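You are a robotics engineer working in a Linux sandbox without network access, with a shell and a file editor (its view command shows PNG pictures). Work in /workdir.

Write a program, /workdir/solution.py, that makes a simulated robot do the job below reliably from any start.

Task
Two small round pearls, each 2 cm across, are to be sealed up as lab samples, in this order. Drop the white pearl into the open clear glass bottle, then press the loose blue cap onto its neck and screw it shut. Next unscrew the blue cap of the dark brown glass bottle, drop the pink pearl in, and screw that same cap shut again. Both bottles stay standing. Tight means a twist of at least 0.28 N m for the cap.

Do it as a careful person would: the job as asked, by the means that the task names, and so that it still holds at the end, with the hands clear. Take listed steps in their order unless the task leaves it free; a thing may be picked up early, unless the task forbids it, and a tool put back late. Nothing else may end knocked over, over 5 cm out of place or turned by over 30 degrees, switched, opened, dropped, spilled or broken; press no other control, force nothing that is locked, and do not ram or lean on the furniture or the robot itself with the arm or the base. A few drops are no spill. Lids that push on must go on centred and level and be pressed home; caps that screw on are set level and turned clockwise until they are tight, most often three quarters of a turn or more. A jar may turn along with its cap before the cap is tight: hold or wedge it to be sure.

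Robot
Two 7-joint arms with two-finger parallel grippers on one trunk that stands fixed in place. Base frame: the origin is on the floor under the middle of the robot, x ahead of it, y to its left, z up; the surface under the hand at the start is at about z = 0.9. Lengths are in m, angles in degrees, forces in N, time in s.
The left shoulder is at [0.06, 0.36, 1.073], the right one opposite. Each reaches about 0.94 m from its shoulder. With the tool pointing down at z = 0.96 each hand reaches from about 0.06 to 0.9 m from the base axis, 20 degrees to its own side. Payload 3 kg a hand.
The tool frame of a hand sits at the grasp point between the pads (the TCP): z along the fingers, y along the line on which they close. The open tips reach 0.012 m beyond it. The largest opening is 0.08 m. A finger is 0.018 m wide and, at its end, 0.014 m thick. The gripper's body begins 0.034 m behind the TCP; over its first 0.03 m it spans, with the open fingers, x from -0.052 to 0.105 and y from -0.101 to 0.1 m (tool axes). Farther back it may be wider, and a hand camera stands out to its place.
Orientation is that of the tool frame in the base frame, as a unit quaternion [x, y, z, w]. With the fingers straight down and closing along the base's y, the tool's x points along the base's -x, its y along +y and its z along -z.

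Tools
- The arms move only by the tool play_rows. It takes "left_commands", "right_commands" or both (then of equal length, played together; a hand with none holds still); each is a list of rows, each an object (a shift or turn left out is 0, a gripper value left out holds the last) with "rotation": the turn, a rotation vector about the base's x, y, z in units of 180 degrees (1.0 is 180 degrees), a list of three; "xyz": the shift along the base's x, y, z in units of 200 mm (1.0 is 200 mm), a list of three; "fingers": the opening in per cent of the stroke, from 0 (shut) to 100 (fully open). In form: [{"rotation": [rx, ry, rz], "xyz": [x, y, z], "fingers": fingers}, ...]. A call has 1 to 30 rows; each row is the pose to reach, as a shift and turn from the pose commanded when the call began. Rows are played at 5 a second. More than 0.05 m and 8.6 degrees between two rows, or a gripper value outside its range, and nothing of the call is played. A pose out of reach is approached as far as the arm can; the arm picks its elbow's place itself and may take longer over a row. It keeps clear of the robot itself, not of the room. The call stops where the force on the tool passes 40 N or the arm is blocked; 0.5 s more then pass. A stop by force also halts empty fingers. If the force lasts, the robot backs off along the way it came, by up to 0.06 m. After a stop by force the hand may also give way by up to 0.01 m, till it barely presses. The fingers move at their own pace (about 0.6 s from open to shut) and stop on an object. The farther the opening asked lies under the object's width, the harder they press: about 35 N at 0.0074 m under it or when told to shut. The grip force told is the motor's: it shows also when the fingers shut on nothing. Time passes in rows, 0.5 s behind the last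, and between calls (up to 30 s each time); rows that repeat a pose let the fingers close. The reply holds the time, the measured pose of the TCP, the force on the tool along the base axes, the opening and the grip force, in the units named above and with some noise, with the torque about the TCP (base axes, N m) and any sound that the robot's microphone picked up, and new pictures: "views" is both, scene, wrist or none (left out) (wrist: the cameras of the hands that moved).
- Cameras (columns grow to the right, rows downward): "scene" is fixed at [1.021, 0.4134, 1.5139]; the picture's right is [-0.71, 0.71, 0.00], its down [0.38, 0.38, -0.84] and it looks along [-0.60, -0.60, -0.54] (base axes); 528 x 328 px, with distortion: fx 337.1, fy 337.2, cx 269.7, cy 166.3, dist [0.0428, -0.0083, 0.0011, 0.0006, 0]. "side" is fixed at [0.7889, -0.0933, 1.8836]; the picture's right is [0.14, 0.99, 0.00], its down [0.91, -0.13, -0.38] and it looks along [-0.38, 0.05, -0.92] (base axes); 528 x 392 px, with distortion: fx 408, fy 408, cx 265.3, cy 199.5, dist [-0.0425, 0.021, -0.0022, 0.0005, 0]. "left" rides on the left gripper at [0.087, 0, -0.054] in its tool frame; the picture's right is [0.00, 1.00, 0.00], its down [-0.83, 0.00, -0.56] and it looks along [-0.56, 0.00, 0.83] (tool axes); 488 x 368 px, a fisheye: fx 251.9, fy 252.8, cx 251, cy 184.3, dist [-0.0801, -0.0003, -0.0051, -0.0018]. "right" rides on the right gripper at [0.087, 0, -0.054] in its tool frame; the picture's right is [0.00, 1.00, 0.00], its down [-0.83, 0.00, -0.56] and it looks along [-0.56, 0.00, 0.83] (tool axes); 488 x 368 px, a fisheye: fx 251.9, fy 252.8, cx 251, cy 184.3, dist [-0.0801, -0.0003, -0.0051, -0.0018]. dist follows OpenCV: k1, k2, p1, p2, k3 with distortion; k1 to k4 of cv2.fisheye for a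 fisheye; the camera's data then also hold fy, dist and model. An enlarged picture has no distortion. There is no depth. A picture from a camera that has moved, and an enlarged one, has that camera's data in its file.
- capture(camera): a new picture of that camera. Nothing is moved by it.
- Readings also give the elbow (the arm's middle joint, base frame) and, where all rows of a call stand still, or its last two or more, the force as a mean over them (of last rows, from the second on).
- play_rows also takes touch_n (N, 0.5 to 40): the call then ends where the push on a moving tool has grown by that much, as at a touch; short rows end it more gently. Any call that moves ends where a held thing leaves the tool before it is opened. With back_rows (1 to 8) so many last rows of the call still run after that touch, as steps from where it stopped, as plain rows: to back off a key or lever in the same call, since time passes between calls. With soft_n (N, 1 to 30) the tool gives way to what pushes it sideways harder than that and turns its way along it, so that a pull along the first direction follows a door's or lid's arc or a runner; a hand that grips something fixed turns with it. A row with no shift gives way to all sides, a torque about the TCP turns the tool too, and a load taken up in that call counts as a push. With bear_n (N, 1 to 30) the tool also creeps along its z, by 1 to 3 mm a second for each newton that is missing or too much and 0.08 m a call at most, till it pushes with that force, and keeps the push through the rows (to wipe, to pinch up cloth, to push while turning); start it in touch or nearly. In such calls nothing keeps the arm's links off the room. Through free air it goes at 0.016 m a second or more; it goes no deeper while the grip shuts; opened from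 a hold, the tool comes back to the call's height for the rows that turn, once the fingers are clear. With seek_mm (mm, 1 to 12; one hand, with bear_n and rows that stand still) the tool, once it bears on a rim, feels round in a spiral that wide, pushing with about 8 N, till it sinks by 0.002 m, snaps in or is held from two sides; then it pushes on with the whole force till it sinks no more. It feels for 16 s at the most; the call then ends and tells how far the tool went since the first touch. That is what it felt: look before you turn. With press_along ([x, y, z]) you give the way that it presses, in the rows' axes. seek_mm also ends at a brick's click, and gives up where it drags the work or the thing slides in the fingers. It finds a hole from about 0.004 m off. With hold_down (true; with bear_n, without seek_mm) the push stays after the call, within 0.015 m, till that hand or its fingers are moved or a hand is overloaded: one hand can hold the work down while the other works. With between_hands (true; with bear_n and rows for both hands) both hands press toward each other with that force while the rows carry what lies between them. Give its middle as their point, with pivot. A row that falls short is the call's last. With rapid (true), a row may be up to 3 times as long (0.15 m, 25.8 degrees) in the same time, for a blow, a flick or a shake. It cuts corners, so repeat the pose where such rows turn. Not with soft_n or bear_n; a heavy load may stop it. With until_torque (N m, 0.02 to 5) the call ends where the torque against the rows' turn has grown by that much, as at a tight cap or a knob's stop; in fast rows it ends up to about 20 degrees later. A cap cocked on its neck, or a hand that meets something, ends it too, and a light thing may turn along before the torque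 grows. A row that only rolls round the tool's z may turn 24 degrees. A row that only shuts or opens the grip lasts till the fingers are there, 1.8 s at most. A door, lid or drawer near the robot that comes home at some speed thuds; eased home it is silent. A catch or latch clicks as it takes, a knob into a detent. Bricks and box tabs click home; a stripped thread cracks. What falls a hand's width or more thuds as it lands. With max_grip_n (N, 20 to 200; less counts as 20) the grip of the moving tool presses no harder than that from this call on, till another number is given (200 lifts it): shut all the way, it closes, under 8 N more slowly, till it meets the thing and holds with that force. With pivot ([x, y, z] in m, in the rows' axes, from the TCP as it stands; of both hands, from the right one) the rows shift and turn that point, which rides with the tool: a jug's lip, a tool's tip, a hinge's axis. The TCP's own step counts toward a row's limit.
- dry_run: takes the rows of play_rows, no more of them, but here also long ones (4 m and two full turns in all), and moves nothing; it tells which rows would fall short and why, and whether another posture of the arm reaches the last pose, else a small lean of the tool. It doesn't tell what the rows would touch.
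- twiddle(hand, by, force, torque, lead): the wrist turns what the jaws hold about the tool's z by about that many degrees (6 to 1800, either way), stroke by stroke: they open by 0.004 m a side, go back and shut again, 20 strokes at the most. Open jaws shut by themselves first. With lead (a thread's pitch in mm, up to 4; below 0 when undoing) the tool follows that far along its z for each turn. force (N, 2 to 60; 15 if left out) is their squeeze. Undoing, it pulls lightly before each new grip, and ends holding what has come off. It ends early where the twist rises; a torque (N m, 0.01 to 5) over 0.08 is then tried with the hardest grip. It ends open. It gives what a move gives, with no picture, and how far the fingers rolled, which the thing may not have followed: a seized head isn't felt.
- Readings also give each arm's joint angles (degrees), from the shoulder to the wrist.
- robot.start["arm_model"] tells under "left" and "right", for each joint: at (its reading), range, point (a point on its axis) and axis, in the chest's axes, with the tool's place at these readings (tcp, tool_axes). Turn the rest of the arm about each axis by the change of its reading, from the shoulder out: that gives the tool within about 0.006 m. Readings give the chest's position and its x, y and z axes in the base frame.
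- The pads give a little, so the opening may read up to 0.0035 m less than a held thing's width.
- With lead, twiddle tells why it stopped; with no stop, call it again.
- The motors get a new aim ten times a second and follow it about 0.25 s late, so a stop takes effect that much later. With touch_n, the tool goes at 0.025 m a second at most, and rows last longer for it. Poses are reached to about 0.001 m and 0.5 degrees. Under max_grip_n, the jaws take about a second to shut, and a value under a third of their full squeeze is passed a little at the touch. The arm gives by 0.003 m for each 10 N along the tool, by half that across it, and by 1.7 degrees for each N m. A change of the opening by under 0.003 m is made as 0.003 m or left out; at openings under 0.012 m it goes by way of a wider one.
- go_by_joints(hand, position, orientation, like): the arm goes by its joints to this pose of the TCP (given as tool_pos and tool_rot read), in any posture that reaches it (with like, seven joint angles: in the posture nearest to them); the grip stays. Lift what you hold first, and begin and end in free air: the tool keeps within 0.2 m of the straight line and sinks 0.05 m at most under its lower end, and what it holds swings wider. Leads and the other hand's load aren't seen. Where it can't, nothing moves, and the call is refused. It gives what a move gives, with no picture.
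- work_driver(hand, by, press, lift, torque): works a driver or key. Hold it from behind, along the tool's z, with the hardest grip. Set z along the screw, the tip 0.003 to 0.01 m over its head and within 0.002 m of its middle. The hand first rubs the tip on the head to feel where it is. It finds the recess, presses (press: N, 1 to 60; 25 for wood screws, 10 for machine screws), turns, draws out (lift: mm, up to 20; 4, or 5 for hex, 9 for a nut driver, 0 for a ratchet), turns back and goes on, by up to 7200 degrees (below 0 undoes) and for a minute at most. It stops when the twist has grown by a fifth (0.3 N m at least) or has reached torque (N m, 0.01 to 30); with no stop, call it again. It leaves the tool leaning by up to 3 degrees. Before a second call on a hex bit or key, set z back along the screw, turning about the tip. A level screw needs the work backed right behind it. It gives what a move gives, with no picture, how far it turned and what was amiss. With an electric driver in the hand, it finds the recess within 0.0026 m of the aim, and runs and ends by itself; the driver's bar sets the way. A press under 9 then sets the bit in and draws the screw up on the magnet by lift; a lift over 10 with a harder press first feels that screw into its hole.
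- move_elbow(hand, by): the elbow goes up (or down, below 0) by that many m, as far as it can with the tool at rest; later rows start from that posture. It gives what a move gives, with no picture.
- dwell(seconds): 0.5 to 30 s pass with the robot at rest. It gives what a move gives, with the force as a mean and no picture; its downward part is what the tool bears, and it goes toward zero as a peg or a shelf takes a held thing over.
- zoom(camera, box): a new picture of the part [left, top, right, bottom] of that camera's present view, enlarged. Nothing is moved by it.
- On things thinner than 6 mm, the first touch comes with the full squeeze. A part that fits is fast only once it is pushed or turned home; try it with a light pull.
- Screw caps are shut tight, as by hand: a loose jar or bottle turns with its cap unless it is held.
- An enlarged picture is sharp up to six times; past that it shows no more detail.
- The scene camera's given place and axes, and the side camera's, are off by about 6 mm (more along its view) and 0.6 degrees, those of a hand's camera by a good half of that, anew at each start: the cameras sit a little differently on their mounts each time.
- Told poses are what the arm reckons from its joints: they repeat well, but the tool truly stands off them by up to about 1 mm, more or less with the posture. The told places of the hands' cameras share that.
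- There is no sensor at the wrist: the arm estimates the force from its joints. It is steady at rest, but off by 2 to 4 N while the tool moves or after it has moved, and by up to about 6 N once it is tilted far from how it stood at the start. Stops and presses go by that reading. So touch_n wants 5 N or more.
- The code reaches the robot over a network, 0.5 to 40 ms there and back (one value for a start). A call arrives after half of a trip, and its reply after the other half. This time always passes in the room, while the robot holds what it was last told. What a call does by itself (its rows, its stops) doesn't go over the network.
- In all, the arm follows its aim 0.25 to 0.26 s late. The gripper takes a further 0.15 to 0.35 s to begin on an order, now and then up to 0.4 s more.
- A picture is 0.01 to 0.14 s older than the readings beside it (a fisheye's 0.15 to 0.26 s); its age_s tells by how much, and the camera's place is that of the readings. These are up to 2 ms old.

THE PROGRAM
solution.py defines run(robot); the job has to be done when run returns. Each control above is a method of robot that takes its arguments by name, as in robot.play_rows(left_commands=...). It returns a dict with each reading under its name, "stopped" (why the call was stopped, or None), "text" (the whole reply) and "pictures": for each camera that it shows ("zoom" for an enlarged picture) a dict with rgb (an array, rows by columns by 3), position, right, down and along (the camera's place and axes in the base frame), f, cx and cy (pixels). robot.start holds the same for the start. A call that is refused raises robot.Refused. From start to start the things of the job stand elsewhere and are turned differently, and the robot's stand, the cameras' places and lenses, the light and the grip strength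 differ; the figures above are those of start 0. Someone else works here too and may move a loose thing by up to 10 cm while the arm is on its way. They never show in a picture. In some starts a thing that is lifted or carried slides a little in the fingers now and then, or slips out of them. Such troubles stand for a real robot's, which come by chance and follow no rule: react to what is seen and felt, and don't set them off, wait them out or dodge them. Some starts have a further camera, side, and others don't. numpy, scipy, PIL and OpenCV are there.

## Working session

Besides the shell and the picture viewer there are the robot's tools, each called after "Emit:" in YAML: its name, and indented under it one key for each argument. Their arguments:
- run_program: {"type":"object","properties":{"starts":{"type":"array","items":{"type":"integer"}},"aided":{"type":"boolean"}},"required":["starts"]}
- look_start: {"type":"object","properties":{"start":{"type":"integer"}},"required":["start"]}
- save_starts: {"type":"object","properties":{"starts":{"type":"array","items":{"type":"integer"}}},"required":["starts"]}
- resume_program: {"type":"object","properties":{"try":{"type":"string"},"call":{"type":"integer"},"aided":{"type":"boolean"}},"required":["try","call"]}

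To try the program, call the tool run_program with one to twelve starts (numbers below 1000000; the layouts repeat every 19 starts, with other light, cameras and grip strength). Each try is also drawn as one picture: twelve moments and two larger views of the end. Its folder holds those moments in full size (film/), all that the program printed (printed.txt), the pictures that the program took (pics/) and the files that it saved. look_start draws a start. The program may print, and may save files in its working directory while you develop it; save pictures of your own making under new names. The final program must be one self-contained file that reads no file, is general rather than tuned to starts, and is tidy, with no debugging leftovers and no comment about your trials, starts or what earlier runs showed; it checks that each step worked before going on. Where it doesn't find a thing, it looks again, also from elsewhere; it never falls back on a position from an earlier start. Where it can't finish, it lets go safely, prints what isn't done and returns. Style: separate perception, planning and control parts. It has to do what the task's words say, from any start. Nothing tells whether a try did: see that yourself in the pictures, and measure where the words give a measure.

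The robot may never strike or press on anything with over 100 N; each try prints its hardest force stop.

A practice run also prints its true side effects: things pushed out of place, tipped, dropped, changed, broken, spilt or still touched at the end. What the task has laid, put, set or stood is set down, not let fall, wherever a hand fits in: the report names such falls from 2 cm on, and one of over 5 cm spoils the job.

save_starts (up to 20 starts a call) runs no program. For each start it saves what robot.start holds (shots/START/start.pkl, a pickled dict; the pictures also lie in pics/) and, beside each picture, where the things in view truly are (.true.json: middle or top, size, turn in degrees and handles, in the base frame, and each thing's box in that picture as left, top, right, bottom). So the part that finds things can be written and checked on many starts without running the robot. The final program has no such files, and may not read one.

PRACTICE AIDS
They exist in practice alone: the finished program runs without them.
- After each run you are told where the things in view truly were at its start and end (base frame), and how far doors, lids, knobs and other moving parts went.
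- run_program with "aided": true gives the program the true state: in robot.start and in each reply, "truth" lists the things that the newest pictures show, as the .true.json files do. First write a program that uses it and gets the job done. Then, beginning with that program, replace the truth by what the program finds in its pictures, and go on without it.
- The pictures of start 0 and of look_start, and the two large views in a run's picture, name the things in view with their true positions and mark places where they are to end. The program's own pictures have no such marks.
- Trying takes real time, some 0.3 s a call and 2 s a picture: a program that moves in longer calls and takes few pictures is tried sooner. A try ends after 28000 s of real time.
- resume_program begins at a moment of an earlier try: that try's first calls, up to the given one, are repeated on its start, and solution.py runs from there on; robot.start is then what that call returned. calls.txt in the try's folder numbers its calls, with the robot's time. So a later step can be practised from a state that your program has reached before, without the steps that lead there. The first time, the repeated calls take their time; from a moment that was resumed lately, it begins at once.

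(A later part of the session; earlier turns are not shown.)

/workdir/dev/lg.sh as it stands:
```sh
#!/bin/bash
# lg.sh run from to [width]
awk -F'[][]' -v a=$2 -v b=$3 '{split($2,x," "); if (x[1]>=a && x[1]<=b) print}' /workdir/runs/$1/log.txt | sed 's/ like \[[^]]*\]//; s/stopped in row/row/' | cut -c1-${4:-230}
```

View /workdir/runs/017_start1/film.png

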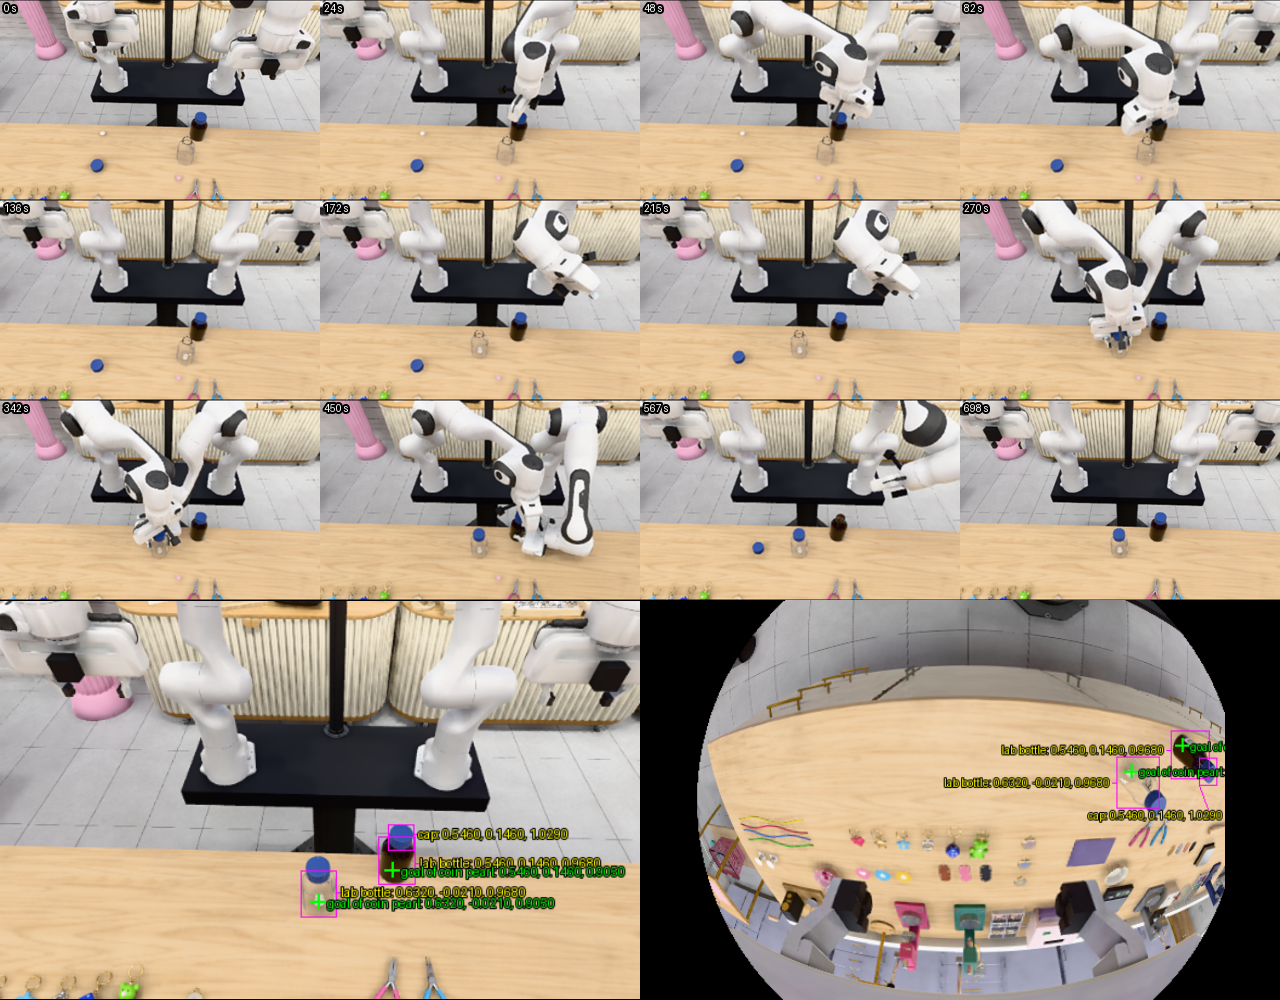

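```bash
cd /workdir; dev/lg.sh 017_start1 0 260 175 | grep -v ">> approach\|>> regrip"
```

```text
[0 0s] >> let_go
[1 1s] go l [0.4798, 0.3964, 1.3233] yaw -0.2 F [0.6, -1.0, 0.1] Tz 0.05 -0.08 w 0.0799 g 0.1 q [-4, -21, 0, 103, 0, 98, -5]     
[2 3s] go r [0.4811, -0.3954, 1.323] yaw -0.0 F [-1.0, -0.9, 0.6] Tz -0.02 -0.03 w 0.0799 g 0.1 q [-5, -21, 0, 103, 0, 98, -5]     
[2 3s] >> survey clear bottle brown bottle cap white pearl pink pearl
[7 5s] see mouth exp [0.65  0.086] range 0.53 [0.6518 0.0874] dz -7.0 sh 0.93  true [0.658, 0.087, 0.968] tilt 0 ERR [-6.2  0.4]
[8 5s] see capped exp [0.544 0.142] range 0.46 [0.5387 0.1471] dz -1.9 sh 0.96  true [0.544, 0.147, 1.029] tilt 0 ERR [-5.3  0.1]
[9 5s] see cap exp [ 0.708 -0.272] range 0.87 [ 0.7025 -0.2663] dz -14.0 sh 1.00 axis [0. 0. 1.]  
[10 5s] see white exp [ 0.552 -0.288] range 0.51 [ 0.5565 -0.288 ] dz 2.5 sh 1.00  true [0.552, -0.287, 0.906] tilt 0 ERR [ 4.5 -1. ]
[11 5s] see pink exp [0.746 0.058] range 0.74 [0.7516 0.0587] dz -6.6 sh 1.00  true [0.745, 0.06, 0.906] tilt 0 ERR [ 6.6 -1.3]
[11 5s] >> calibrate left
[12 9s] go l [0.5388, 0.1481, 1.1361] yaw -30.0 F [-0.2, -0.2, -0.3] Tz -0.13 -0.12 w 0.0799 g 0.1 q [9, -7, 14, 116, 2, 70, -7]     
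[14 10s] see capped exp [0.5387 0.1471] range 0.18 [0.5389 0.1472] dz -1.1 sh 0.99  true [0.544, 0.147, 1.029] tilt 0 ERR [-5.1  0.2]
[15 12s] pl l [0.5384, 0.1463, 1.1265] yaw -30.0 F [-0.4, 1.3, 0.9] Tz -0.08 -0.13 w 0.0799 g 0.0      
[17 13s] see capped exp [0.5389 0.1472] range 0.17 [0.5387 0.1469] dz -1.5 sh 0.99  true [0.544, 0.147, 1.029] tilt 0 ERR [-5.3 -0.1]
[17 13s] << approach cost 0.7 az -30 tilt -0
[18 16s] pl l [0.5387, 0.1467, 1.1253] yaw -120.2 F [-0.3, 0.7, 0.0] Tz 0.04 -0.19 w 0.0799 g 0.1      
[20 17s] see capped exp [0.5387 0.1469] range 0.17 [0.5444 0.1505] dz -1.2 sh 1.00  true [0.544, 0.147, 1.029] tilt 0 ERR [0.4 3.5]
[21 18s] pl l [0.539, 0.1469, 1.0754] yaw -119.9 F [-0.3, 0.9, 0.4] Tz 0.01 -0.14 w 0.0799 g 0.0      
[23 19s] see capped exp [0.5387 0.1469] range 0.13 [0.5446 0.1507] dz -1.9 sh 0.97  true [0.544, 0.147, 1.029] tilt 0 ERR [0.6 3.7]
[24 24s] pl l [0.5386, 0.1463, 1.0766] yaw 60.3 F [-1.1, -0.8, -1.0] Tz -0.03 -0.14 w 0.0799 g 0.0      
[26 25s] see capped exp [0.5387 0.1469] range 0.13 [0.5423 0.1412] dz -1.7 sh 0.97  true [0.544, 0.147, 1.029] tilt 0 ERR [-1.7 -5.8]
[27 26s] pl l [0.5386, 0.1475, 1.1263] yaw 60.0 F [-0.7, -0.4, -0.9] Tz -0.03 -0.13 w 0.0799 g 0.0      
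[29 27s] see capped exp [0.5387 0.1469] range 0.17 [0.5424 0.1416] dz -1.0 sh 0.99  true [0.544, 0.147, 1.029] tilt 0 ERR [-1.6 -5.4]
[30 30s] go l [0.48, 0.3961, 1.3231] yaw -0.0 F [-0.5, -0.5, -0.9] Tz -0.09 -0.09 w 0.0799 g 0.1 q [-4, -21, -1, 103, 0, 98, -5]     
[30 30s] << calibrate [1.4 3.3 0.5] [0.15 0.03 0.04]
[30 30s] >> calibrate right
[31 33s] go r [0.5395, 0.1461, 1.1365] yaw 59.9 F [0.0, 0.9, 0.7] Tz 0.03 -0.01 w 0.0799 g 0.2 q [45, 27, 3, 71, -1, 82, -13]     
[33 34s] see capped exp [0.5387 0.1469] range 0.18 [0.548  0.1488] dz -0.1 sh 0.96  true [0.544, 0.147, 1.029] tilt 0 ERR [4.  1.8]
[34 35s] pl r [0.5469, 0.1498, 1.1248] yaw 60.0 F [0.7, 0.1, 0.1] Tz 0.05 -0.13 w 0.0799 g 0.0      
[35 36s] pl r [0.5485, 0.1484, 1.1266] yaw 60.0 F [1.1, 0.6, 0.0] Tz 0.04 -0.18 w 0.0799 g 0.0      
[37 37s] see capped exp [0.548  0.1488] range 0.17 [0.548  0.1487] dz -0.1 sh 0.97  true [0.544, 0.147, 1.029] tilt 0 ERR [4.  1.7]
[37 37s] << approach cost 1.4 az 60 tilt -0
[38 40s] pl r [0.5482, 0.1488, 1.1263] yaw -29.9 F [-0.1, 1.7, -0.1] Tz -0.01 0.08 w 0.0799 g 0.1      
[40 41s] see capped exp [0.548  0.1487] range 0.17 [0.5464 0.1444] dz -0.1 sh 0.96  true [0.544, 0.147, 1.029] tilt 0 ERR [ 2.4 -2.6]
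[41 42s] pl r [0.547, 0.1484, 1.0762] yaw -29.7 F [-0.1, 0.3, 0.8] Tz 0.01 0.11 w 0.0799 g 0.0      
[43 43s] see capped exp [0.548  0.1487] range 0.13 [0.5463 0.1444] dz -0.5 sh 0.97  true [0.544, 0.147, 1.029] tilt 0 ERR [ 2.3 -2.6]
[44 48s] pl r [0.5483, 0.1491, 1.0757] yaw 150.1 F [0.5, -0.5, -0.8] Tz -0.08 0.01 w 0.0799 g 0.0      
[46 49s] see capped exp [0.548  0.1487] range 0.13 [0.5438 0.1499] dz -0.7 sh 0.97  true [0.544, 0.147, 1.029] tilt 0 ERR [-0.2  2.9]
[47 50s] pl r [0.5482, 0.1493, 1.126] yaw 150.1 F [1.2, -0.1, -0.2] Tz -0.08 -0.07 w 0.0799 g 0.0      
[49 51s] see capped exp [0.548  0.1487] range 0.17 [0.5435 0.1501] dz -0.5 sh 0.99  true [0.544, 0.147, 1.029] tilt 0 ERR [-0.5  3.1]
[50 54s] go r [0.4801, -0.3963, 1.3237] yaw -0.0 F [0.1, -0.1, -0.2] Tz -0.07 -0.06 w 0.0799 g 0.0 q [-4, -21, -1, 103, 0, 98, -5]     
[50 54s] << calibrate [ 1.6 -2.  -2.1] [-0.05 -0.04  0.  ]
[50 54s] >> let_go
[50 54s] >> drop white pearl clear bottle
[50 54s] >> survey clear bottle
[55 56s] see mouth exp [0.656 0.086] range 0.53 [0.6568 0.0868] dz -4.2 sh 0.95  true [0.658, 0.087, 0.968] tilt 0 ERR [-1.2 -0.2]
[56 56s] see capped exp [0.544 0.144] range 0.46 [0.5428 0.1471] dz -0.2 sh 0.99  true [0.544, 0.147, 1.029] tilt 0 ERR [-1.2  0.1]
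[57 56s] see cap exp [ 0.71  -0.272] range 0.87 NONE   
[58 56s] see cap exp [ 0.71  -0.272] range 0.58 [ 0.7115 -0.2699] dz -0.2 sh 0.99 axis [0. 0. 1.]  
[59 56s] see white exp [ 0.552 -0.286] range 0.51 [ 0.5531 -0.2861] dz 4.2 sh 1.00  true [0.552, -0.287, 0.906] tilt 0 ERR [1.1 0.9]
[60 56s] see pink exp [0.744 0.06 ] range 0.68 [0.7439 0.0601] dz -22.2 sh 0.79  true [0.745, 0.06, 0.906] tilt 0 ERR [-1.1  0.1]
[60 56s] >> pick right white pearl
[61 65s] pl r [0.4805, -0.3961, 1.3234] yaw 0.1 F [0.2, -0.5, 0.0] Tz -0.08 -0.07 w 0.04 g 0.1      
[62 66s] go r [0.5529, -0.2861, 1.1164] yaw 0.0 F [0.1, 0.5, 0.7] Tz -0.07 -0.02 w 0.04 g 0.1 q [1, -10, 7, 123, 1, 67, 8]     
[64 67s] see white exp [ 0.5531 -0.2861] range 0.28 [ 0.5531 -0.2865] dz 4.0 sh 1.00  true [0.552, -0.287, 0.906] tilt 0 ERR [1.1 0.5]
[65 69s] pl r [0.5535, -0.2864, 0.9539] yaw -0.0 F [-1.3, -0.3, 0.3] Tz -0.09 -0.13 w 0.04 g 0.1      
[67 70s] see white exp [ 0.5531 -0.2865] range 0.14 [ 0.5536 -0.2867] dz 2.8 sh 1.00  true [0.552, -0.287, 0.906] tilt 0 ERR [1.6 0.3]
[67 70s] << approach cost 3.7 az -0 tilt -0
[68 72s] pl r [0.5531, -0.2863, 0.9138] yaw -0.0 F [0.8, -0.2, -0.1] Tz -0.05 0.01 w 0.04 g 0.0   {'touch_n': 10}   
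[69 74s] pl r [0.5534, -0.2863, 0.9141] yaw 0.0 F [0.4, -0.7, 0.1] Tz -0.04 0.05 w 0.0199 g 19.9 in [1 0 8] t0 y-86   {'max_grip_n': 20}   
[70 75s] pl r [0.5531, -0.2866, 0.9545] yaw -0.0 F [0.3, 0.1, 0.4] Tz -0.06 -0.1 w 0.0199 g 19.6 in [1 1 8] t0 y-86      
[71 78s] pl r [0.5532, -0.2863, 1.1161] yaw -0.0 F [0.5, -0.6, 1.3] Tz -0.07 0.03 w 0.0199 g 20.1 in [1 0 8] t0 y-86      
[72 80s] go r [0.6553, -0.1132, 1.1448] yaw 14.9 F [-0.7, -0.8, -0.8] Tz -0.16 -0.09 w 0.0199 g 19.2 in [1 0 8] t1 y-71 q [17, 16, 6, 87, 0, 77, 8]     
[73 82s] go r [0.6571, 0.0864, 1.1163] yaw 29.8 F [0.3, -0.6, 1.3] Tz -0.1 -0.04 w 0.0199 g 19.6 in [1 0 8] t0 y-56 q [36, 41, 1, 51, -1, 88, 7]     
[75 83s] see mouth exp [0.6568 0.0868] range 0.16 [0.6594 0.0876] dz 0.4 sh 0.95  true [0.658, 0.087, 0.968] tilt 0 ERR [1.4 0.6]
[76 85s] pl r [0.6593, 0.0886, 1.069] yaw 30.3 F [-0.2, -0.3, -0.4] Tz -0.07 0.01 w 0.0199 g 20.2 in [1 0 8] t0 y-56      
[78 86s] see mouth exp [0.6594 0.0876] range 0.12 [0.6598 0.0878] dz 0.5 sh 0.85  true [0.658, 0.087, 0.968] tilt 0 ERR [1.8 0.8]
[79 86s] << approach cost 1.3 az 30 tilt -0
[80 87s] pl r [0.6593, 0.0879, 1.0523] yaw 29.7 F [0.2, 1.1, 1.2] Tz -0.08 -0.06 w 0.0199 g 19.4 in [1 1 7] t0 y-56   {'touch_n': 10}   
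[81 89s] pl r [0.6593, 0.0879, 1.0524] yaw 29.7 F [0.1, 1.2, 1.1] Tz -0.1 -0.04 w 0.03 g 0.1    thud  
[82 89s] pl r [0.6593, 0.089, 1.0692] yaw 29.7 F [0.2, 0.0, -0.6] Tz -0.13 -0.07 w 0.03 g 0.1      
[83 90s] pl r [0.6574, 0.0853, 1.1162] yaw 29.8 F [-0.9, -0.5, -0.5] Tz -0.12 -0.06 w 0.03 g 0.1      
[83 90s] >> peek right white pearl clear bottle
[84 95s] go r [0.5852, 0.0447, 1.116] yaw -150.2 F [1.0, 0.5, 0.7] Tz -0.05 -0.1 w 0.03 g 0.1 q [29, 20, 10, 86, -4, 75, -170]     
[86 96s] inside True [0.658, 0.088, 0.911]
[86 96s] >> let_go
[87 98s] pl r [0.5853, 0.0448, 1.1159] yaw -150.2 F [1.0, 0.5, 0.8] Tz -0.05 -0.09 w 0.0797 g 0.1      
[88 103s] go r [0.4803, -0.396, 1.3222] yaw 0.0 F [1.4, 0.3, -0.1] Tz -0.12 -0.03 w 0.0797 g 0.0 q [-4, -21, -1, 103, 0, 98, -4]     
[88 103s] >> close clear bottle
[88 103s] >> survey clear bottle
[92 104s] see mouth exp [0.656 0.086] range 0.53 [0.6567 0.0868] dz -4.5 sh 0.92  true [0.658, 0.087, 0.968] tilt 0 ERR [-1.3 -0.2]
[93 104s] see capped exp [0.544 0.144] range 0.46 [0.5428 0.1472] dz -0.3 sh 0.97  true [0.544, 0.147, 1.029] tilt 0 ERR [-1.2  0.2]
[94 104s] see cap exp [ 0.71  -0.272] range 0.58 [ 0.7115 -0.2699] dz 0.6 sh 0.99 axis [0. 0. 1.]  
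[95 104s] see pink exp [0.746 0.06 ] range 0.74 [0.7486 0.0613] dz -8.6 sh 1.00  true [0.745, 0.06, 0.906] tilt 0 ERR [3.6 1.3]
[95 104s] >> stand_up cap
[95 104s] >> hold clear bottle
[95 104s] >> carry clear bottle
[96 136s] pl l [0.4803, 0.3959, 1.3229] yaw 0.1 F [-0.8, -0.4, -0.2] Tz -0.13 -0.02 w 0.0659 g 0.0      
[97 139s] go l [0.6563, 0.0872, 1.1167] yaw -30.0 F [-0.5, 0.6, -0.6] Tz -0.15 -0.07 w 0.0659 g 0.1 q [21, 18, 4, 88, -2, 74, -4]     
[99 140s] see mouth exp [0.6567 0.0868] range 0.16 [0.6581 0.0854] dz -0.3 sh 0.99  true [0.658, 0.087, 0.968] tilt 0 ERR [ 0.1 -1.6]
[100 141s] pl l [0.6582, 0.0848, 1.0655] yaw -30.0 F [0.0, 0.7, 0.1] Tz 0.05 -0.02 w 0.0659 g 0.0      
[102 142s] see mouth exp [0.6581 0.0854] range 0.12 [0.6587 0.0848] dz 0.7 sh 0.78  true [0.658, 0.087, 0.968] tilt 0 ERR [ 0.7 -2.2]
[102 142s] << approach cost 11.9 az -30 tilt -0
[103 145s] pl l [0.6592, 0.0848, 1.0283] yaw -30.0 F [0.0, -0.5, 1.2] Tz -0.04 0.01 w 0.0659 g 0.1   {'touch_n': 10}   
[104 147s] pl l [0.6592, 0.085, 1.0287] yaw -30.0 F [-0.1, 0.3, 1.2] Tz -0.07 0.0 w 0.0368 g 31.1   {'max_grip_n': 30}   
[105 148s] pl l [0.658, 0.0848, 1.0333] yaw -30.0 F [-0.1, 0.7, -3.2] Tz -0.12 0.01 w 0.0368 g 30.4      
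[106 153s] pl l [0.6324, -0.0222, 1.0351] yaw -30.0 F [0.1, 1.7, -3.4] Tz -0.02 0.01 w 0.0368 g 30.6   {'touch_n': 12}   
[107 155s] pl l [0.6331, -0.0223, 1.0286] yaw -30.0 F [-0.7, 0.8, 0.3] Tz -0.09 0.02 w 0.0368 g 30.1   {'touch_n': 7}   
[108 156s] pl l [0.633, -0.0224, 1.0276] yaw -30.0 F [-1.1, -0.4, 1.0] Tz -0.1 0.02 w 0.0489 g 0.0      
[109 158s] pl l [0.632, -0.0221, 1.1162] yaw -30.0 F [-0.6, 0.0, -0.7] Tz 0.07 -0.01 w 0.0489 g 0.1      
[110 159s] pl l [0.632, -0.0222, 1.116] yaw -30.0 F [-0.9, 0.0, -0.6] Tz 0.03 -0.02 w 0.0798 g 0.0      
[111 161s] go l [0.4795, 0.3961, 1.3233] yaw 0.1 F [-0.2, -0.2, 0.6] Tz -0.07 -0.05 w 0.0798 g 0.1 q [-5, -21, 0, 104, 0, 97, -5]     
[111 161s] >> survey clear bottle
[115 162s] see mouth exp [ 0.632 -0.02 ] range 0.56 [ 0.6352 -0.0188] dz 0.4 sh 0.97  true [0.632, -0.02, 0.968] tilt 0 ERR [3.2 1.2]
[116 162s] see capped exp [0.544 0.144] range 0.46 [0.5431 0.147 ] dz -0.0 sh 0.97  true [0.544, 0.147, 1.029] tilt 0 ERR [-0.9  0. ]
[117 162s] see cap exp [ 0.71  -0.272] range 0.58 [ 0.7114 -0.2698] dz 0.6 sh 0.99 axis [0. 0. 1.]  
[118 162s] see pink exp [0.746 0.06 ] range 0.74 [0.7484 0.0613] dz -1.9 sh 1.00  true [0.745, 0.06, 0.906] tilt 0 ERR [3.4 1.3]
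[119 172s] go l [0.606, 0.3073, 1.2452] yaw -76.3 F [-0.6, 0.7, -0.2] Tz -0.41 -0.01 w 0.0798 g 0.1 q [13, -7, 9, 111, -54, 80, -28]     
[120 174s] go l [0.5966, -0.0256, 1.1464] yaw -170.0 F [2.5, -0.3, -3.1] Tz -0.19 -0.03 w 0.0798 g 0.1 q [35, 7, 13, 119, -108, 63, -51]     
[122 174s] see mouth exp [ 0.6352 -0.0188] range 0.22 [ 0.6317 -0.0213] dz -0.8 sh 0.89  true [0.632, -0.02, 0.968] tilt 0 ERR [-0.3 -1.3]
[123 176s] pl l [0.593, -0.0282, 1.0659] yaw -169.9 F [2.4, -1.1, -2.0] Tz -0.3 -0.06 w 0.0798 g 0.1      
[125 177s] see mouth exp [ 0.6317 -0.0213] range 0.15 [ 0.6313 -0.0215] dz -0.5 sh 0.83  true [0.632, -0.02, 0.968] tilt 0 ERR [-0.7 -1.5]
[125 177s] << approach cost 9.2 az -170 tilt 86
[126 182s] pl l [0.5935, -0.0285, 0.9576] yaw -169.9 F [1.7, -0.2, -1.5] Tz -0.3 -0.08 w 0.0798 g 0.0   {'touch_n': 10}   
[126 182s] >> has_moved right clear bottle
[128 182s] see mouth exp [ 0.634 -0.02 ] range 0.56 [ 0.6352 -0.0188] dz 0.3 sh 0.97  true [0.632, -0.02, 0.968] tilt 0 ERR [3.2 1.2]
[129 184s] pl l [0.6271, -0.0212, 0.9576] yaw -170.4 F [1.2, -1.3, -2.8] Tz -0.06 -0.14 w 0.0798 g 0.1   {'touch_n': 10}   
[130 184s] pl l [0.6272, -0.0226, 0.9581] yaw -169.9 F [1.1, -0.1, -3.6] Tz -0.15 -0.13 w 0.0798 g 0.0      
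[131 186s] pl l [0.6272, -0.0225, 0.9581] yaw -169.8 F [0.9, -0.5, -3.7] Tz -0.13 -0.13 w 0.068 g 34.1   {'max_grip_n': 200}   
[131 186s] >> pick right cap
[132 188s] pl r [0.48, -0.3962, 1.3225] yaw 0.0 F [0.7, 0.7, 0.8] Tz -0.16 -0.13 w 0.0678 g 0.1      
[133 190s] go r [0.7118, -0.2699, 1.1159] yaw 75.2 F [-1.0, 0.8, 0.6] Tz -0.01 0.0 w 0.0678 g 0.1 q [7, 18, 1, 87, 0, 74, -67]     
[135 191s] see cap exp [ 0.7114 -0.2698] range 0.27 [ 0.7106 -0.2698] dz 1.4 sh 0.93 axis [0. 0. 1.] true [0.71, -0.27, 0.913] tilt 0 ERR [0.6 0.2]
[136 193s] pl r [0.7106, -0.2693, 0.9731] yaw 75.0 F [-1.0, 0.2, 1.1] Tz -0.08 0.03 w 0.0678 g 0.0      
[138 194s] see cap exp [ 0.7106 -0.2698] range 0.14 [ 0.7109 -0.2696] dz 0.4 sh 0.94 axis [0. 0. 1.] true [0.71, -0.27, 0.913] tilt 0 ERR [0.9 0.4]
[138 194s] << approach cost 2.1 az 75 tilt -0
[139 197s] pl r [0.7105, -0.269, 0.9174] yaw 75.0 F [0.6, 0.8, 2.1] Tz -0.01 -0.01 w 0.0678 g 0.1   {'touch_n': 10}   
[140 199s] pl r [0.7105, -0.269, 0.9175] yaw 75.0 F [0.6, 0.8, 2.0] Tz -0.04 0.0 w 0.047 g 20.6 in [1 0 4] t0 y90   {'max_grip_n': 20}   
[141 200s] pl r [0.7105, -0.2703, 0.9733] yaw 75.0 F [-1.1, 0.6, 1.8] Tz -0.02 -0.24 w 0.0379 g 0.0     STOP row 3 (right hand): the held thing left the tool; the commanded po
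[141 200s] PRINT Trying to screw the loose cap onto the clear bottle: the cap slipped out of the right hand.
[141 200s] >> let_go
[142 202s] pl r [0.7105, -0.2703, 0.9733] yaw 75.0 F [-1.1, 0.7, 1.8] Tz -0.01 -0.24 w 0.05 g 0.0      
[143 202s] pl r [0.7105, -0.2703, 0.9733] yaw 75.0 F [-1.0, 0.6, 1.8] Tz -0.03 -0.24 w 0.05 g 0.0      
[144 204s] pl r [0.7117, -0.2694, 1.1166] yaw 75.0 F [0.7, 0.4, -0.3] Tz -0.02 -0.21 w 0.05 g 0.1      
[145 206s] pl r [0.7116, -0.2694, 1.1155] yaw 75.0 F [0.5, 0.3, -0.2] Tz -0.02 -0.15 w 0.0799 g 0.1      
[146 208s] go r [0.4801, -0.3963, 1.3224] yaw -0.2 F [-0.6, -0.4, 0.2] Tz 0.0 0.02 w 0.0799 g 0.1 q [-5, -21, 0, 104, 0, 97, -5]     
[147 209s] pl l [0.6272, -0.0223, 0.9581] yaw -169.8 F [1.2, -1.4, -3.2] Tz -0.02 -0.03 w 0.0799 g 0.0      
[148 210s] pl l [0.5929, -0.0286, 0.9579] yaw -169.8 F [3.6, -1.2, -3.6] Tz -0.13 -0.05 w 0.0799 g 0.0      
[149 212s] pl l [0.5939, -0.0282, 1.0659] yaw -169.8 F [2.3, -0.9, -3.8] Tz 0.0 -0.07 w 0.0799 g 0.0      
[150 213s] pl l [0.5966, -0.0255, 1.1461] yaw -169.8 F [2.1, -0.7, -4.1] Tz -0.36 -0.03 w 0.0799 g 0.2      
[151 215s] go l [0.6053, 0.3078, 1.2446] yaw -76.0 F [0.9, 0.0, -0.8] Tz -0.14 -0.04 w 0.0799 g 0.1 q [21, -7, 1, 111, -54, 81, -28]     
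[152 217s] go l [0.4802, 0.3958, 1.3231] yaw 0.2 F [0.0, 1.0, -1.0] Tz 0.09 -0.1 w 0.0799 g 0.0 q [-4, -21, 0, 103, 0, 98, -4]     
[152 217s] >> close clear bottle
[152 217s] >> survey clear bottle
[157 219s] see mouth exp [ 0.634 -0.02 ] range 0.56 [ 0.6357 -0.0193] dz 0.7 sh 0.97  true [0.632, -0.021, 0.968] tilt 0 ERR [3.7 1.7]
[158 219s] see capped exp [0.544 0.144] range 0.46 [0.5434 0.147 ] dz 0.3 sh 0.97  true [0.544, 0.147, 1.029] tilt 0 ERR [-0.6  0. ]
[159 219s] see cap exp [ 0.674 -0.274] range 0.56 [ 0.6749 -0.2719] dz 1.0 sh 0.97 axis [0. 0. 1.]  
[160 219s] see pink exp [0.746 0.058] range 0.74 [0.7485 0.0614] dz -12.6 sh 0.88  true [0.745, 0.06, 0.906] tilt 0 ERR [3.5 1.4]
[160 219s] >> stand_up cap
[160 219s] >> hold clear bottle
[161 230s] go l [0.607, 0.3059, 1.2444] yaw -76.3 F [-0.8, 2.0, -0.4] Tz -0.18 0.02 w 0.0799 g 0.0 q [13, -7, 8, 111, -54, 80, -28]     
[162 231s] go l [0.5972, -0.0267, 1.1462] yaw -169.8 F [3.3, -0.4, -4.7] Tz -0.29 -0.03 w 0.0799 g 0.0 q [35, 8, 13, 119, -108, 63, -51]     
[164 232s] see mouth exp [ 0.6357 -0.0193] range 0.22 [ 0.6318 -0.0219] dz -0.8 sh 0.90  true [0.632, -0.021, 0.968] tilt 0 ERR [-0.2 -0.9]
[165 234s] pl l [0.5932, -0.0285, 1.0664] yaw -170.3 F [1.8, -0.7, -2.5] Tz -0.26 -0.06 w 0.0799 g 0.0      
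[167 235s] see mouth exp [ 0.6318 -0.0219] range 0.15 [ 0.6312 -0.022 ] dz -0.7 sh 0.85  true [0.632, -0.021, 0.968] tilt 0 ERR [-0.8 -1. ]
[167 235s] << approach cost 9.0 az -170 tilt 86
[168 240s] pl l [0.5928, -0.0291, 0.9578] yaw -170.3 F [2.6, -0.5, -1.8] Tz -0.26 0.0 w 0.0799 g 0.1   {'touch_n': 10}   
[168 240s] >> has_moved right clear bottle
[170 240s] see mouth exp [ 0.634 -0.02 ] range 0.56 [ 0.6357 -0.0192] dz 0.6 sh 0.97  true [0.632, -0.021, 0.968] tilt 0 ERR [3.7 1.8]
[171 242s] pl l [0.6276, -0.0218, 0.9579] yaw -169.8 F [-0.1, -1.4, -3.3] Tz -0.26 0.04 w 0.0799 g 0.1   {'touch_n': 10}   
[172 243s] pl l [0.6271, -0.0223, 0.9578] yaw -169.8 F [0.5, -0.9, -3.2] Tz -0.29 0.03 w 0.068 g 34.0   {'max_grip_n': 200}   
[172 243s] >> pick right cap
[173 246s] pl r [0.4801, -0.3964, 1.3225] yaw -0.1 F [-0.9, 0.6, -0.2] Tz -0.32 0.04 w 0.065 g 0.1      
[174 248s] go r [0.6753, -0.2713, 1.1161] yaw 14.9 F [0.5, -0.2, 2.8] Tz -0.34 -0.09 w 0.065 g 0.1 q [-4, 12, 13, 97, -3, 72, -5]     
[176 248s] see cap exp [ 0.6749 -0.2719] range 0.27 [ 0.674  -0.2717] dz 1.6 sh 0.97 axis [0. 0. 1.] true [0.673, -0.272, 0.913] tilt 0 ERR [1.  0.3]
[177 250s] pl r [0.6738, -0.2717, 0.9735] yaw 14.9 F [1.6, -0.4, 0.8] Tz -0.36 -0.21 w 0.065 g 0.1      
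[179 251s] see cap exp [ 0.674  -0.2717] range 0.15 [ 0.6747 -0.272 ] dz 0.7 sh 1.00 axis [0. 0. 1.] true [0.673, -0.272, 0.913] tilt 0 ERR [ 1.7 -0. ]
[179 251s] << approach cost 1.9 az 15 tilt -0
[180 254s] pl r [0.6745, -0.2727, 0.9175] yaw 14.9 F [-0.3, 1.0, 2.0] Tz -0.34 0.03 w 0.065 g 0.0   {'touch_n': 10}   
[181 256s] pl r [0.6744, -0.2724, 0.9176] yaw 15.2 F [-0.1, 1.5, 1.9] Tz -0.34 -0.09 w 0.0458 g 20.2 in [1 1 5] t0 y92   {'max_grip_n': 20}   
[182 258s] pl r [0.6742, -0.2718, 0.9731] yaw 15.2 F [-0.2, -0.5, -0.5] Tz -0.31 -0.14 w 0.0458 g 19.9 in [1 0 4] t0 y92      
[183 260s] pl r [0.6749, -0.2714, 1.1158] yaw 15.3 F [0.9, 0.4, 1.1] Tz -0.33 -0.18 w 0.0458 g 20.3 in [2 1 5] t0 y92      
[184 264s] go r [0.6313, -0.0222, 1.1155] yaw -169.9 F [1.5, -0.4, 1.6] Tz -0.24 -0.13 w 0.0458 g 20.5 in [ 1 -1  5] t1 y-93 q [0, 23, 38, 86, -14, 76, -151]     
[186 265s] see mouth exp [ 0.6312 -0.022 ] range 0.16 [ 0.6321 -0.0211] dz 0.4 sh 0.91  true [0.632, -0.021, 0.968] tilt 0 ERR [ 0.1 -0.1]
[187 266s] pl r [0.6316, -0.0203, 1.0667] yaw -169.4 F [0.2, 0.8, 1.5] Tz -0.25 -0.04 w 0.0458 g 20.7 in [1 0 5] t0 y-92      
[187 266s] << approach cost 3.5 az -170 tilt -0
[187 266s] >> seat right clear bottle
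[189 267s] inhand True [ 1.7 -0.6  4.5] tilt -0.1 true [ 1.3 -0.4  4.6] tilt 0
[190 268s] pl r [0.6303, -0.022, 1.0592] yaw -169.8 F [-0.3, -0.1, 0.6] Tz -0.25 -0.02 w 0.0458 g 20.3 in [ 1 -1  4] t0 y-93      
[191 270s] pl r [0.6309, -0.0219, 1.0377] yaw -169.8 F [-2.1, -2.0, 11.3] Tz -0.2 0.03 w 0.0458 g 20.1 in [ 1 -1  5] t0 y-93   {'bear_n': 12}   
[192 272s] pl r [0.6309, -0.022, 1.0377] yaw -169.8 F [-0.6, -0.5, 2.0] Tz -0.23 0.03 w 0.0598 g 0.1      
[193 273s] pl r [0.6316, -0.0205, 1.0312] yaw -169.8 F [-0.6, -0.4, 0.2] Tz -0.24 -0.05 w 0.0598 g 0.1      
[194 274s] pl r [0.6325, -0.0222, 1.0355] yaw -169.8 F [1.1, 0.4, 0.3] Tz -0.24 -0.22 w 0.0598 g 0.0      
[195 274s] pl r [0.6316, -0.0204, 1.0359] yaw -169.8 F [1.6, 0.8, 0.5] Tz -0.23 -0.2 w 0.0598 g 0.1      
[195 274s] >> tighten right
[196 276s] pl r [0.6324, -0.0214, 1.0363] yaw -134.8 F [0.3, -0.4, 1.1] Tz -0.23 -0.14 w 0.0598 g 0.1      
[197 277s] pl r [0.6324, -0.0214, 1.0363] yaw -134.8 F [0.4, -0.3, 1.3] Tz -0.19 -0.12 w 0.0469 g 30.9 in [ 0 -1  3] t0 y-93   {'max_grip_n': 30}   
[197 277s] << regrip idle 0.04 [('cap', [0.632, -0.021, 1.033], -93.0, 0), ('lab', [0.632, -0.021, 0.968], -159.0, 0)]
[198 282s] pl r [0.6324, -0.0215, 1.0353] yaw 155.4 F [-1.9, 0.6, 1.1] Tz -0.24 -0.05 w 0.0469 g 30.6 in [-1  0  2] t0 y-162   {'until_torque': 0.35}   
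[199 284s] pl r [0.6324, -0.0215, 1.0353] yaw 155.0 F [-0.8, 0.0, 1.1] Tz -0.25 -0.16 w 0.0599 g 0.0      
[200 286s] pl r [0.6322, -0.0214, 1.0357] yaw -134.6 F [0.3, -1.7, 0.5] Tz -0.22 -0.08 w 0.0599 g 0.0      
[201 288s] pl r [0.6323, -0.0214, 1.0358] yaw -134.7 F [0.2, -1.7, 0.7] Tz -0.16 -0.08 w 0.0463 g 29.4 in [0 0 3] t0 y-163   {'max_grip_n': 30}   
[201 288s] << regrip idle 0.07 [('cap', [0.632, -0.021, 1.033], -163.0, 0), ('lab', [0.632, -0.021, 0.968], -159.0, 0)]
[202 293s] pl r [0.6324, -0.0214, 1.035] yaw 155.2 F [-0.7, -0.2, 0.4] Tz -0.19 -0.02 w 0.0463 g 29.4 in [-1  0  3] t0 y127   {'until_torque': 0.35}   
[203 294s] pl r [0.6324, -0.0214, 1.035] yaw 155.2 F [-0.4, 0.4, 0.4] Tz -0.19 -0.04 w 0.0603 g 0.0      
[204 296s] pl r [0.632, -0.0217, 1.0364] yaw -134.5 F [-1.0, -0.3, 1.9] Tz -0.16 0.0 w 0.0603 g 0.1      
[205 298s] pl r [0.6318, -0.0214, 1.0365] yaw -134.5 F [2.2, 0.6, 1.4] Tz -0.23 0.03 w 0.0465 g 30.1 in [ 0 -1  4] t0 y127   {'max_grip_n': 30}   
[205 298s] << regrip idle 0.08 [('cap', [0.631, -0.021, 1.032], 127.0, 0), ('lab', [0.631, -0.021, 0.968], -159.0, 0)]
[206 302s] pl r [0.632, -0.0214, 1.0358] yaw 155.3 F [1.8, -2.1, 1.2] Tz -0.22 -0.08 w 0.0465 g 30.6 in [-1  0  5] t0 y57   {'until_torque': 0.35}   
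[207 303s] pl r [0.6315, -0.0209, 1.0359] yaw 155.2 F [0.5, -0.9, 1.0] Tz -0.21 -0.11 w 0.0605 g 0.1      
[208 306s] pl r [0.6322, -0.0209, 1.0359] yaw -134.6 F [-1.3, -1.9, 0.5] Tz -0.39 -0.1 w 0.0605 g 0.1      
[209 308s] pl r [0.6324, -0.0211, 1.036] yaw -134.6 F [-1.2, -2.2, 0.7] Tz -0.33 -0.16 w 0.047 g 30.4 in [0 0 5] t0 y57   {'max_grip_n': 30}   
[209 308s] << regrip idle 0.15 [('cap', [0.632, -0.021, 1.031], 57.0, 0), ('lab', [0.632, -0.021, 0.968], -158.0, 0)]
[210 313s] pl r [0.6328, -0.0213, 1.0352] yaw 155.5 F [0.0, -1.5, 0.6] Tz -0.25 -0.07 w 0.047 g 30.9 in [-1  0  5] t0 y-13   {'until_torque': 0.35}   
[211 314s] pl r [0.6326, -0.0207, 1.0349] yaw 155.5 F [0.0, 0.4, 1.0] Tz -0.28 -0.05 w 0.0601 g 0.0      
[212 316s] pl r [0.6321, -0.0208, 1.0356] yaw -134.7 F [-0.4, -0.1, 0.1] Tz -0.22 -0.13 w 0.0601 g 0.0      
[213 318s] pl r [0.6323, -0.0208, 1.0356] yaw -134.6 F [-0.2, -0.6, -0.4] Tz -0.2 -0.16 w 0.0468 g 30.1 in [0 0 6] t0 y-13   {'max_grip_n': 30}   
[213 318s] << regrip idle 0.04 [('cap', [0.632, -0.021, 1.03], -13.0, 0), ('lab', [0.632, -0.021, 0.968], -158.0, 0)]
[214 324s] pl r [0.6324, -0.0218, 1.0349] yaw 155.0 F [0.3, 0.6, 1.1] Tz -0.18 0.05 w 0.0468 g 30.3 in [-1 -1  5] t0 y-83   {'until_torque': 0.35}   
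[215 326s] pl r [0.6315, -0.0216, 1.0347] yaw 155.0 F [0.2, 0.9, 1.0] Tz -0.16 0.06 w 0.0596 g 0.0      
[216 328s] pl r [0.6322, -0.0211, 1.0371] yaw -134.5 F [0.6, -0.2, -0.7] Tz -0.16 -0.17 w 0.0596 g 0.1      
[217 330s] pl r [0.6324, -0.0213, 1.0371] yaw -134.7 F [0.6, -0.1, -0.7] Tz -0.14 -0.13 w 0.0456 g 30.1 in [ 0 -1  7] t0 y-83   {'max_grip_n': 30}   
[217 330s] << regrip idle -0.01 [('cap', [0.632, -0.021, 1.03], -83.0, 0), ('lab', [0.632, -0.021, 0.968], -158.0, 0)]
[218 335s] pl r [0.6326, -0.0213, 1.0362] yaw 159.5 F [0.3, -0.9, 0.5] Tz 0.07 -0.18 w 0.0456 g 29.8 in [-1  0  7] t0 y-149   {'until_torque': 0.35}  STOP row 18 (right hand):
[219 336s] pl r [0.6324, -0.0215, 1.0361] yaw 160.0 F [0.8, 0.2, 0.6] Tz -0.18 0.04 w 0.0596 g 0.1      
[220 338s] pl r [0.6322, -0.0211, 1.0366] yaw -135.0 F [1.0, -0.2, -0.3] Tz -0.19 -0.03 w 0.0596 g 0.1      
[221 340s] pl r [0.6322, -0.0211, 1.0365] yaw -134.8 F [0.6, -0.1, 0.0] Tz -0.16 -0.02 w 0.0455 g 28.0 in [0 0 8] t0 y-149   {'max_grip_n': 30}   
[221 340s] << regrip idle 0.08 [('cap', [0.632, -0.021, 1.029], -149.0, 0), ('lab', [0.632, -0.021, 0.968], -159.0, 0)]
[222 341s] pl r [0.632, -0.0212, 1.0367] yaw -137.1 F [0.0, -0.3, 0.3] Tz -0.54 0.22 w 0.0455 g 28.0 in [0 0 8] t0 y-152      
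[223 342s] pl r [0.6321, -0.0212, 1.0366] yaw -140.2 F [0.3, 0.5, 1.0] Tz -0.52 0.21 w 0.0455 g 28.2 in [-1 -1  8] t0 y-155      
[224 342s] pl r [0.6321, -0.0213, 1.0366] yaw -143.0 F [0.2, -0.1, 1.2] Tz -0.63 0.37 w 0.0455 g 28.0 in [0 0 8] t0 y-157      
[225 343s] pl r [0.6321, -0.0213, 1.0365] yaw -146.0 F [0.9, -0.9, 1.7] Tz -0.68 0.5 w 0.0455 g 27.9 in [-1 -1  8] t0 y-161      
[226 344s] pl r [0.6321, -0.0212, 1.0365] yaw -149.1 F [1.3, -1.5, 2.8] Tz -0.68 0.41 w 0.0455 g 27.8 in [0 0 7] t0 y-164      
[227 345s] pl r [0.6322, -0.0212, 1.0365] yaw -151.6 F [0.3, 0.0, 1.3] Tz -0.67 0.37 w 0.0454 g 27.4 in [-1 -1  8] t0 y-166      
[228 345s] pl r [0.6322, -0.0213, 1.0363] yaw -154.2 F [1.2, 0.5, 1.7] Tz -1.42 1.01 w 0.0458 g 28.8 in [-1 -1  7] t0 y-167      
[228 345s] << tighten True [('cap', [0.631, -0.021, 1.029], -167.0, 0), ('lab', [0.631, -0.021, 0.968], -161.0, 0)]
[229 346s] pl r [0.6323, -0.0213, 1.0362] yaw -155.9 F [0.7, 1.1, 0.8] Tz -0.2 -0.15 w 0.0598 g 0.1      
[230 347s] pl r [0.6321, -0.0198, 1.0674] yaw -155.9 F [0.6, -0.3, 0.0] Tz -0.2 -0.06 w 0.0598 g 0.0      
[231 348s] pl r [0.6303, -0.0229, 1.1149] yaw -155.9 F [1.5, -0.7, -0.6] Tz -0.19 -0.07 w 0.0598 g 0.1      
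[233 350s] see capped exp [ 0.6321 -0.0211] range 0.17 [ 0.6326 -0.0206] dz -0.4 sh 0.96  true [0.632, -0.021, 1.029] tilt 0 ERR [0.6 0.4]
[233 350s] >> let_go
[234 351s] pl r [0.6304, -0.0229, 1.1148] yaw -155.9 F [1.5, -0.5, -0.6] Tz -0.19 -0.06 w 0.0798 g 0.1      
[235 355s] go r [0.4796, -0.3958, 1.3227] yaw -0.2 F [0.1, 0.1, 1.9] Tz -0.05 -0.06 w 0.0798 g 0.1 q [-5, -21, 0, 104, 0, 97, -5]     
[236 357s] pl l [0.6268, -0.0221, 0.9577] yaw -170.3 F [1.1, -1.6, -3.1] Tz -0.05 -0.07 w 0.0799 g 0.1      
[237 358s] pl l [0.5933, -0.0289, 0.9581] yaw -170.3 F [2.7, -1.5, -3.6] Tz -0.15 -0.07 w 0.0799 g 0.0      
[238 359s] pl l [0.5931, -0.0289, 1.0661] yaw -170.2 F [1.7, -0.8, -5.5] Tz -0.3 0.06 w 0.0799 g 0.1      
[239 361s] pl l [0.5974, -0.0257, 1.1456] yaw -170.3 F [1.5, -0.4, -4.3] Tz -0.33 -0.01 w 0.0799 g 0.1      
[240 363s] go l [0.6071, 0.3078, 1.245] yaw -76.1 F [0.4, 0.6, 0.5] Tz -0.14 -0.07 w 0.0799 g 0.2 q [21, -7, 0, 111, -54, 81, -28]     
[241 365s] go l [0.4798, 0.396, 1.3235] yaw 0.2 F [0.3, -0.1, -0.1] Tz 0.05 -0.03 w 0.0799 g 0.1 q [-5, -21, 0, 103, 0, 98, -5]     
[241 365s] >> uncap brown bottle
[241 365s] >> survey brown bottle
[246 367s] see capped exp [ 0.632 -0.024] range 0.60 [ 0.6303 -0.0207] dz -5.5 sh 1.00   
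[247 367s] see capped exp [0.544 0.144] range 0.46 [0.543 0.147] dz 0.2 sh 0.97  true [0.544, 0.147, 1.029] tilt 0 ERR [-1.  0.]
[248 367s] see pink exp [0.744 0.058] range 0.68 [0.7433 0.06  ] dz -9.8 sh 1.00  true [0.745, 0.06, 0.906] tilt 0 ERR [-1.7 -0. ]
[248 367s] >> hold brown bottle
[249 372s] go l [0.512, 0.2669, 1.2034] yaw 36.5 F [0.4, 1.3, 0.3] Tz -0.15 -0.11 w 0.0799 g 0.1 q [-4, -5, -2, 109, 37, 104, 23]     
[250 374s] go l [0.5567, 0.1833, 1.1461] yaw 70.1 F [1.5, 1.9, -1.0] Tz -0.31 -0.16 w 0.0799 g 0.0 q [5, 11, -10, 114, 73, 109, 51]     
[252 375s] see capped exp [0.543 0.147] range 0.22 [0.5437 0.1464] dz 0.4 sh 0.94  true [0.544, 0.147, 1.029] tilt 0 ERR [-0.3 -0.6]
[253 376s] pl l [0.556, 0.1833, 1.0653] yaw 70.1 F [2.5, 1.4, -0.8] Tz -0.45 -0.01 w 0.0799 g 0.1      
[255 377s] see capped exp [0.5437 0.1464] range 0.15 [0.5439 0.1462] dz -0.3 sh 0.89  true [0.544, 0.147, 1.029] tilt 0 ERR [-0.1 -0.8]
[255 377s] << approach cost 6.1 az 70 tilt 86
[256 382s] pl l [0.5577, 0.183, 0.9585] yaw 69.5 F [1.1, 0.9, -1.3] Tz -0.41 -0.02 w 0.0799 g 0.0   {'touch_n': 10}   
[256 382s] >> has_moved right brown bottle
[258 382s] see capped exp [0.548 0.152] range 0.67 [0.5479 0.1496] dz -0.8 sh 1.00  true [0.544, 0.147, 1.029] tilt 0 ERR [3.9 2.6]
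[259 384s] pl l [0.5457, 0.1494, 0.9577] yaw 70.2 F [2.0, 2.7, -2.0] Tz -0.46 0.0 w 0.0799 g 0.1   {'touch_n': 10}   
[260 386s] pl l [0.5456, 0.1494, 0.9578] yaw 70.1 F [2.1, 0.9, -2.8] Tz -0.42 0.0 w 0.0673 g 34.4   {'max_grip_n': 200}   
```

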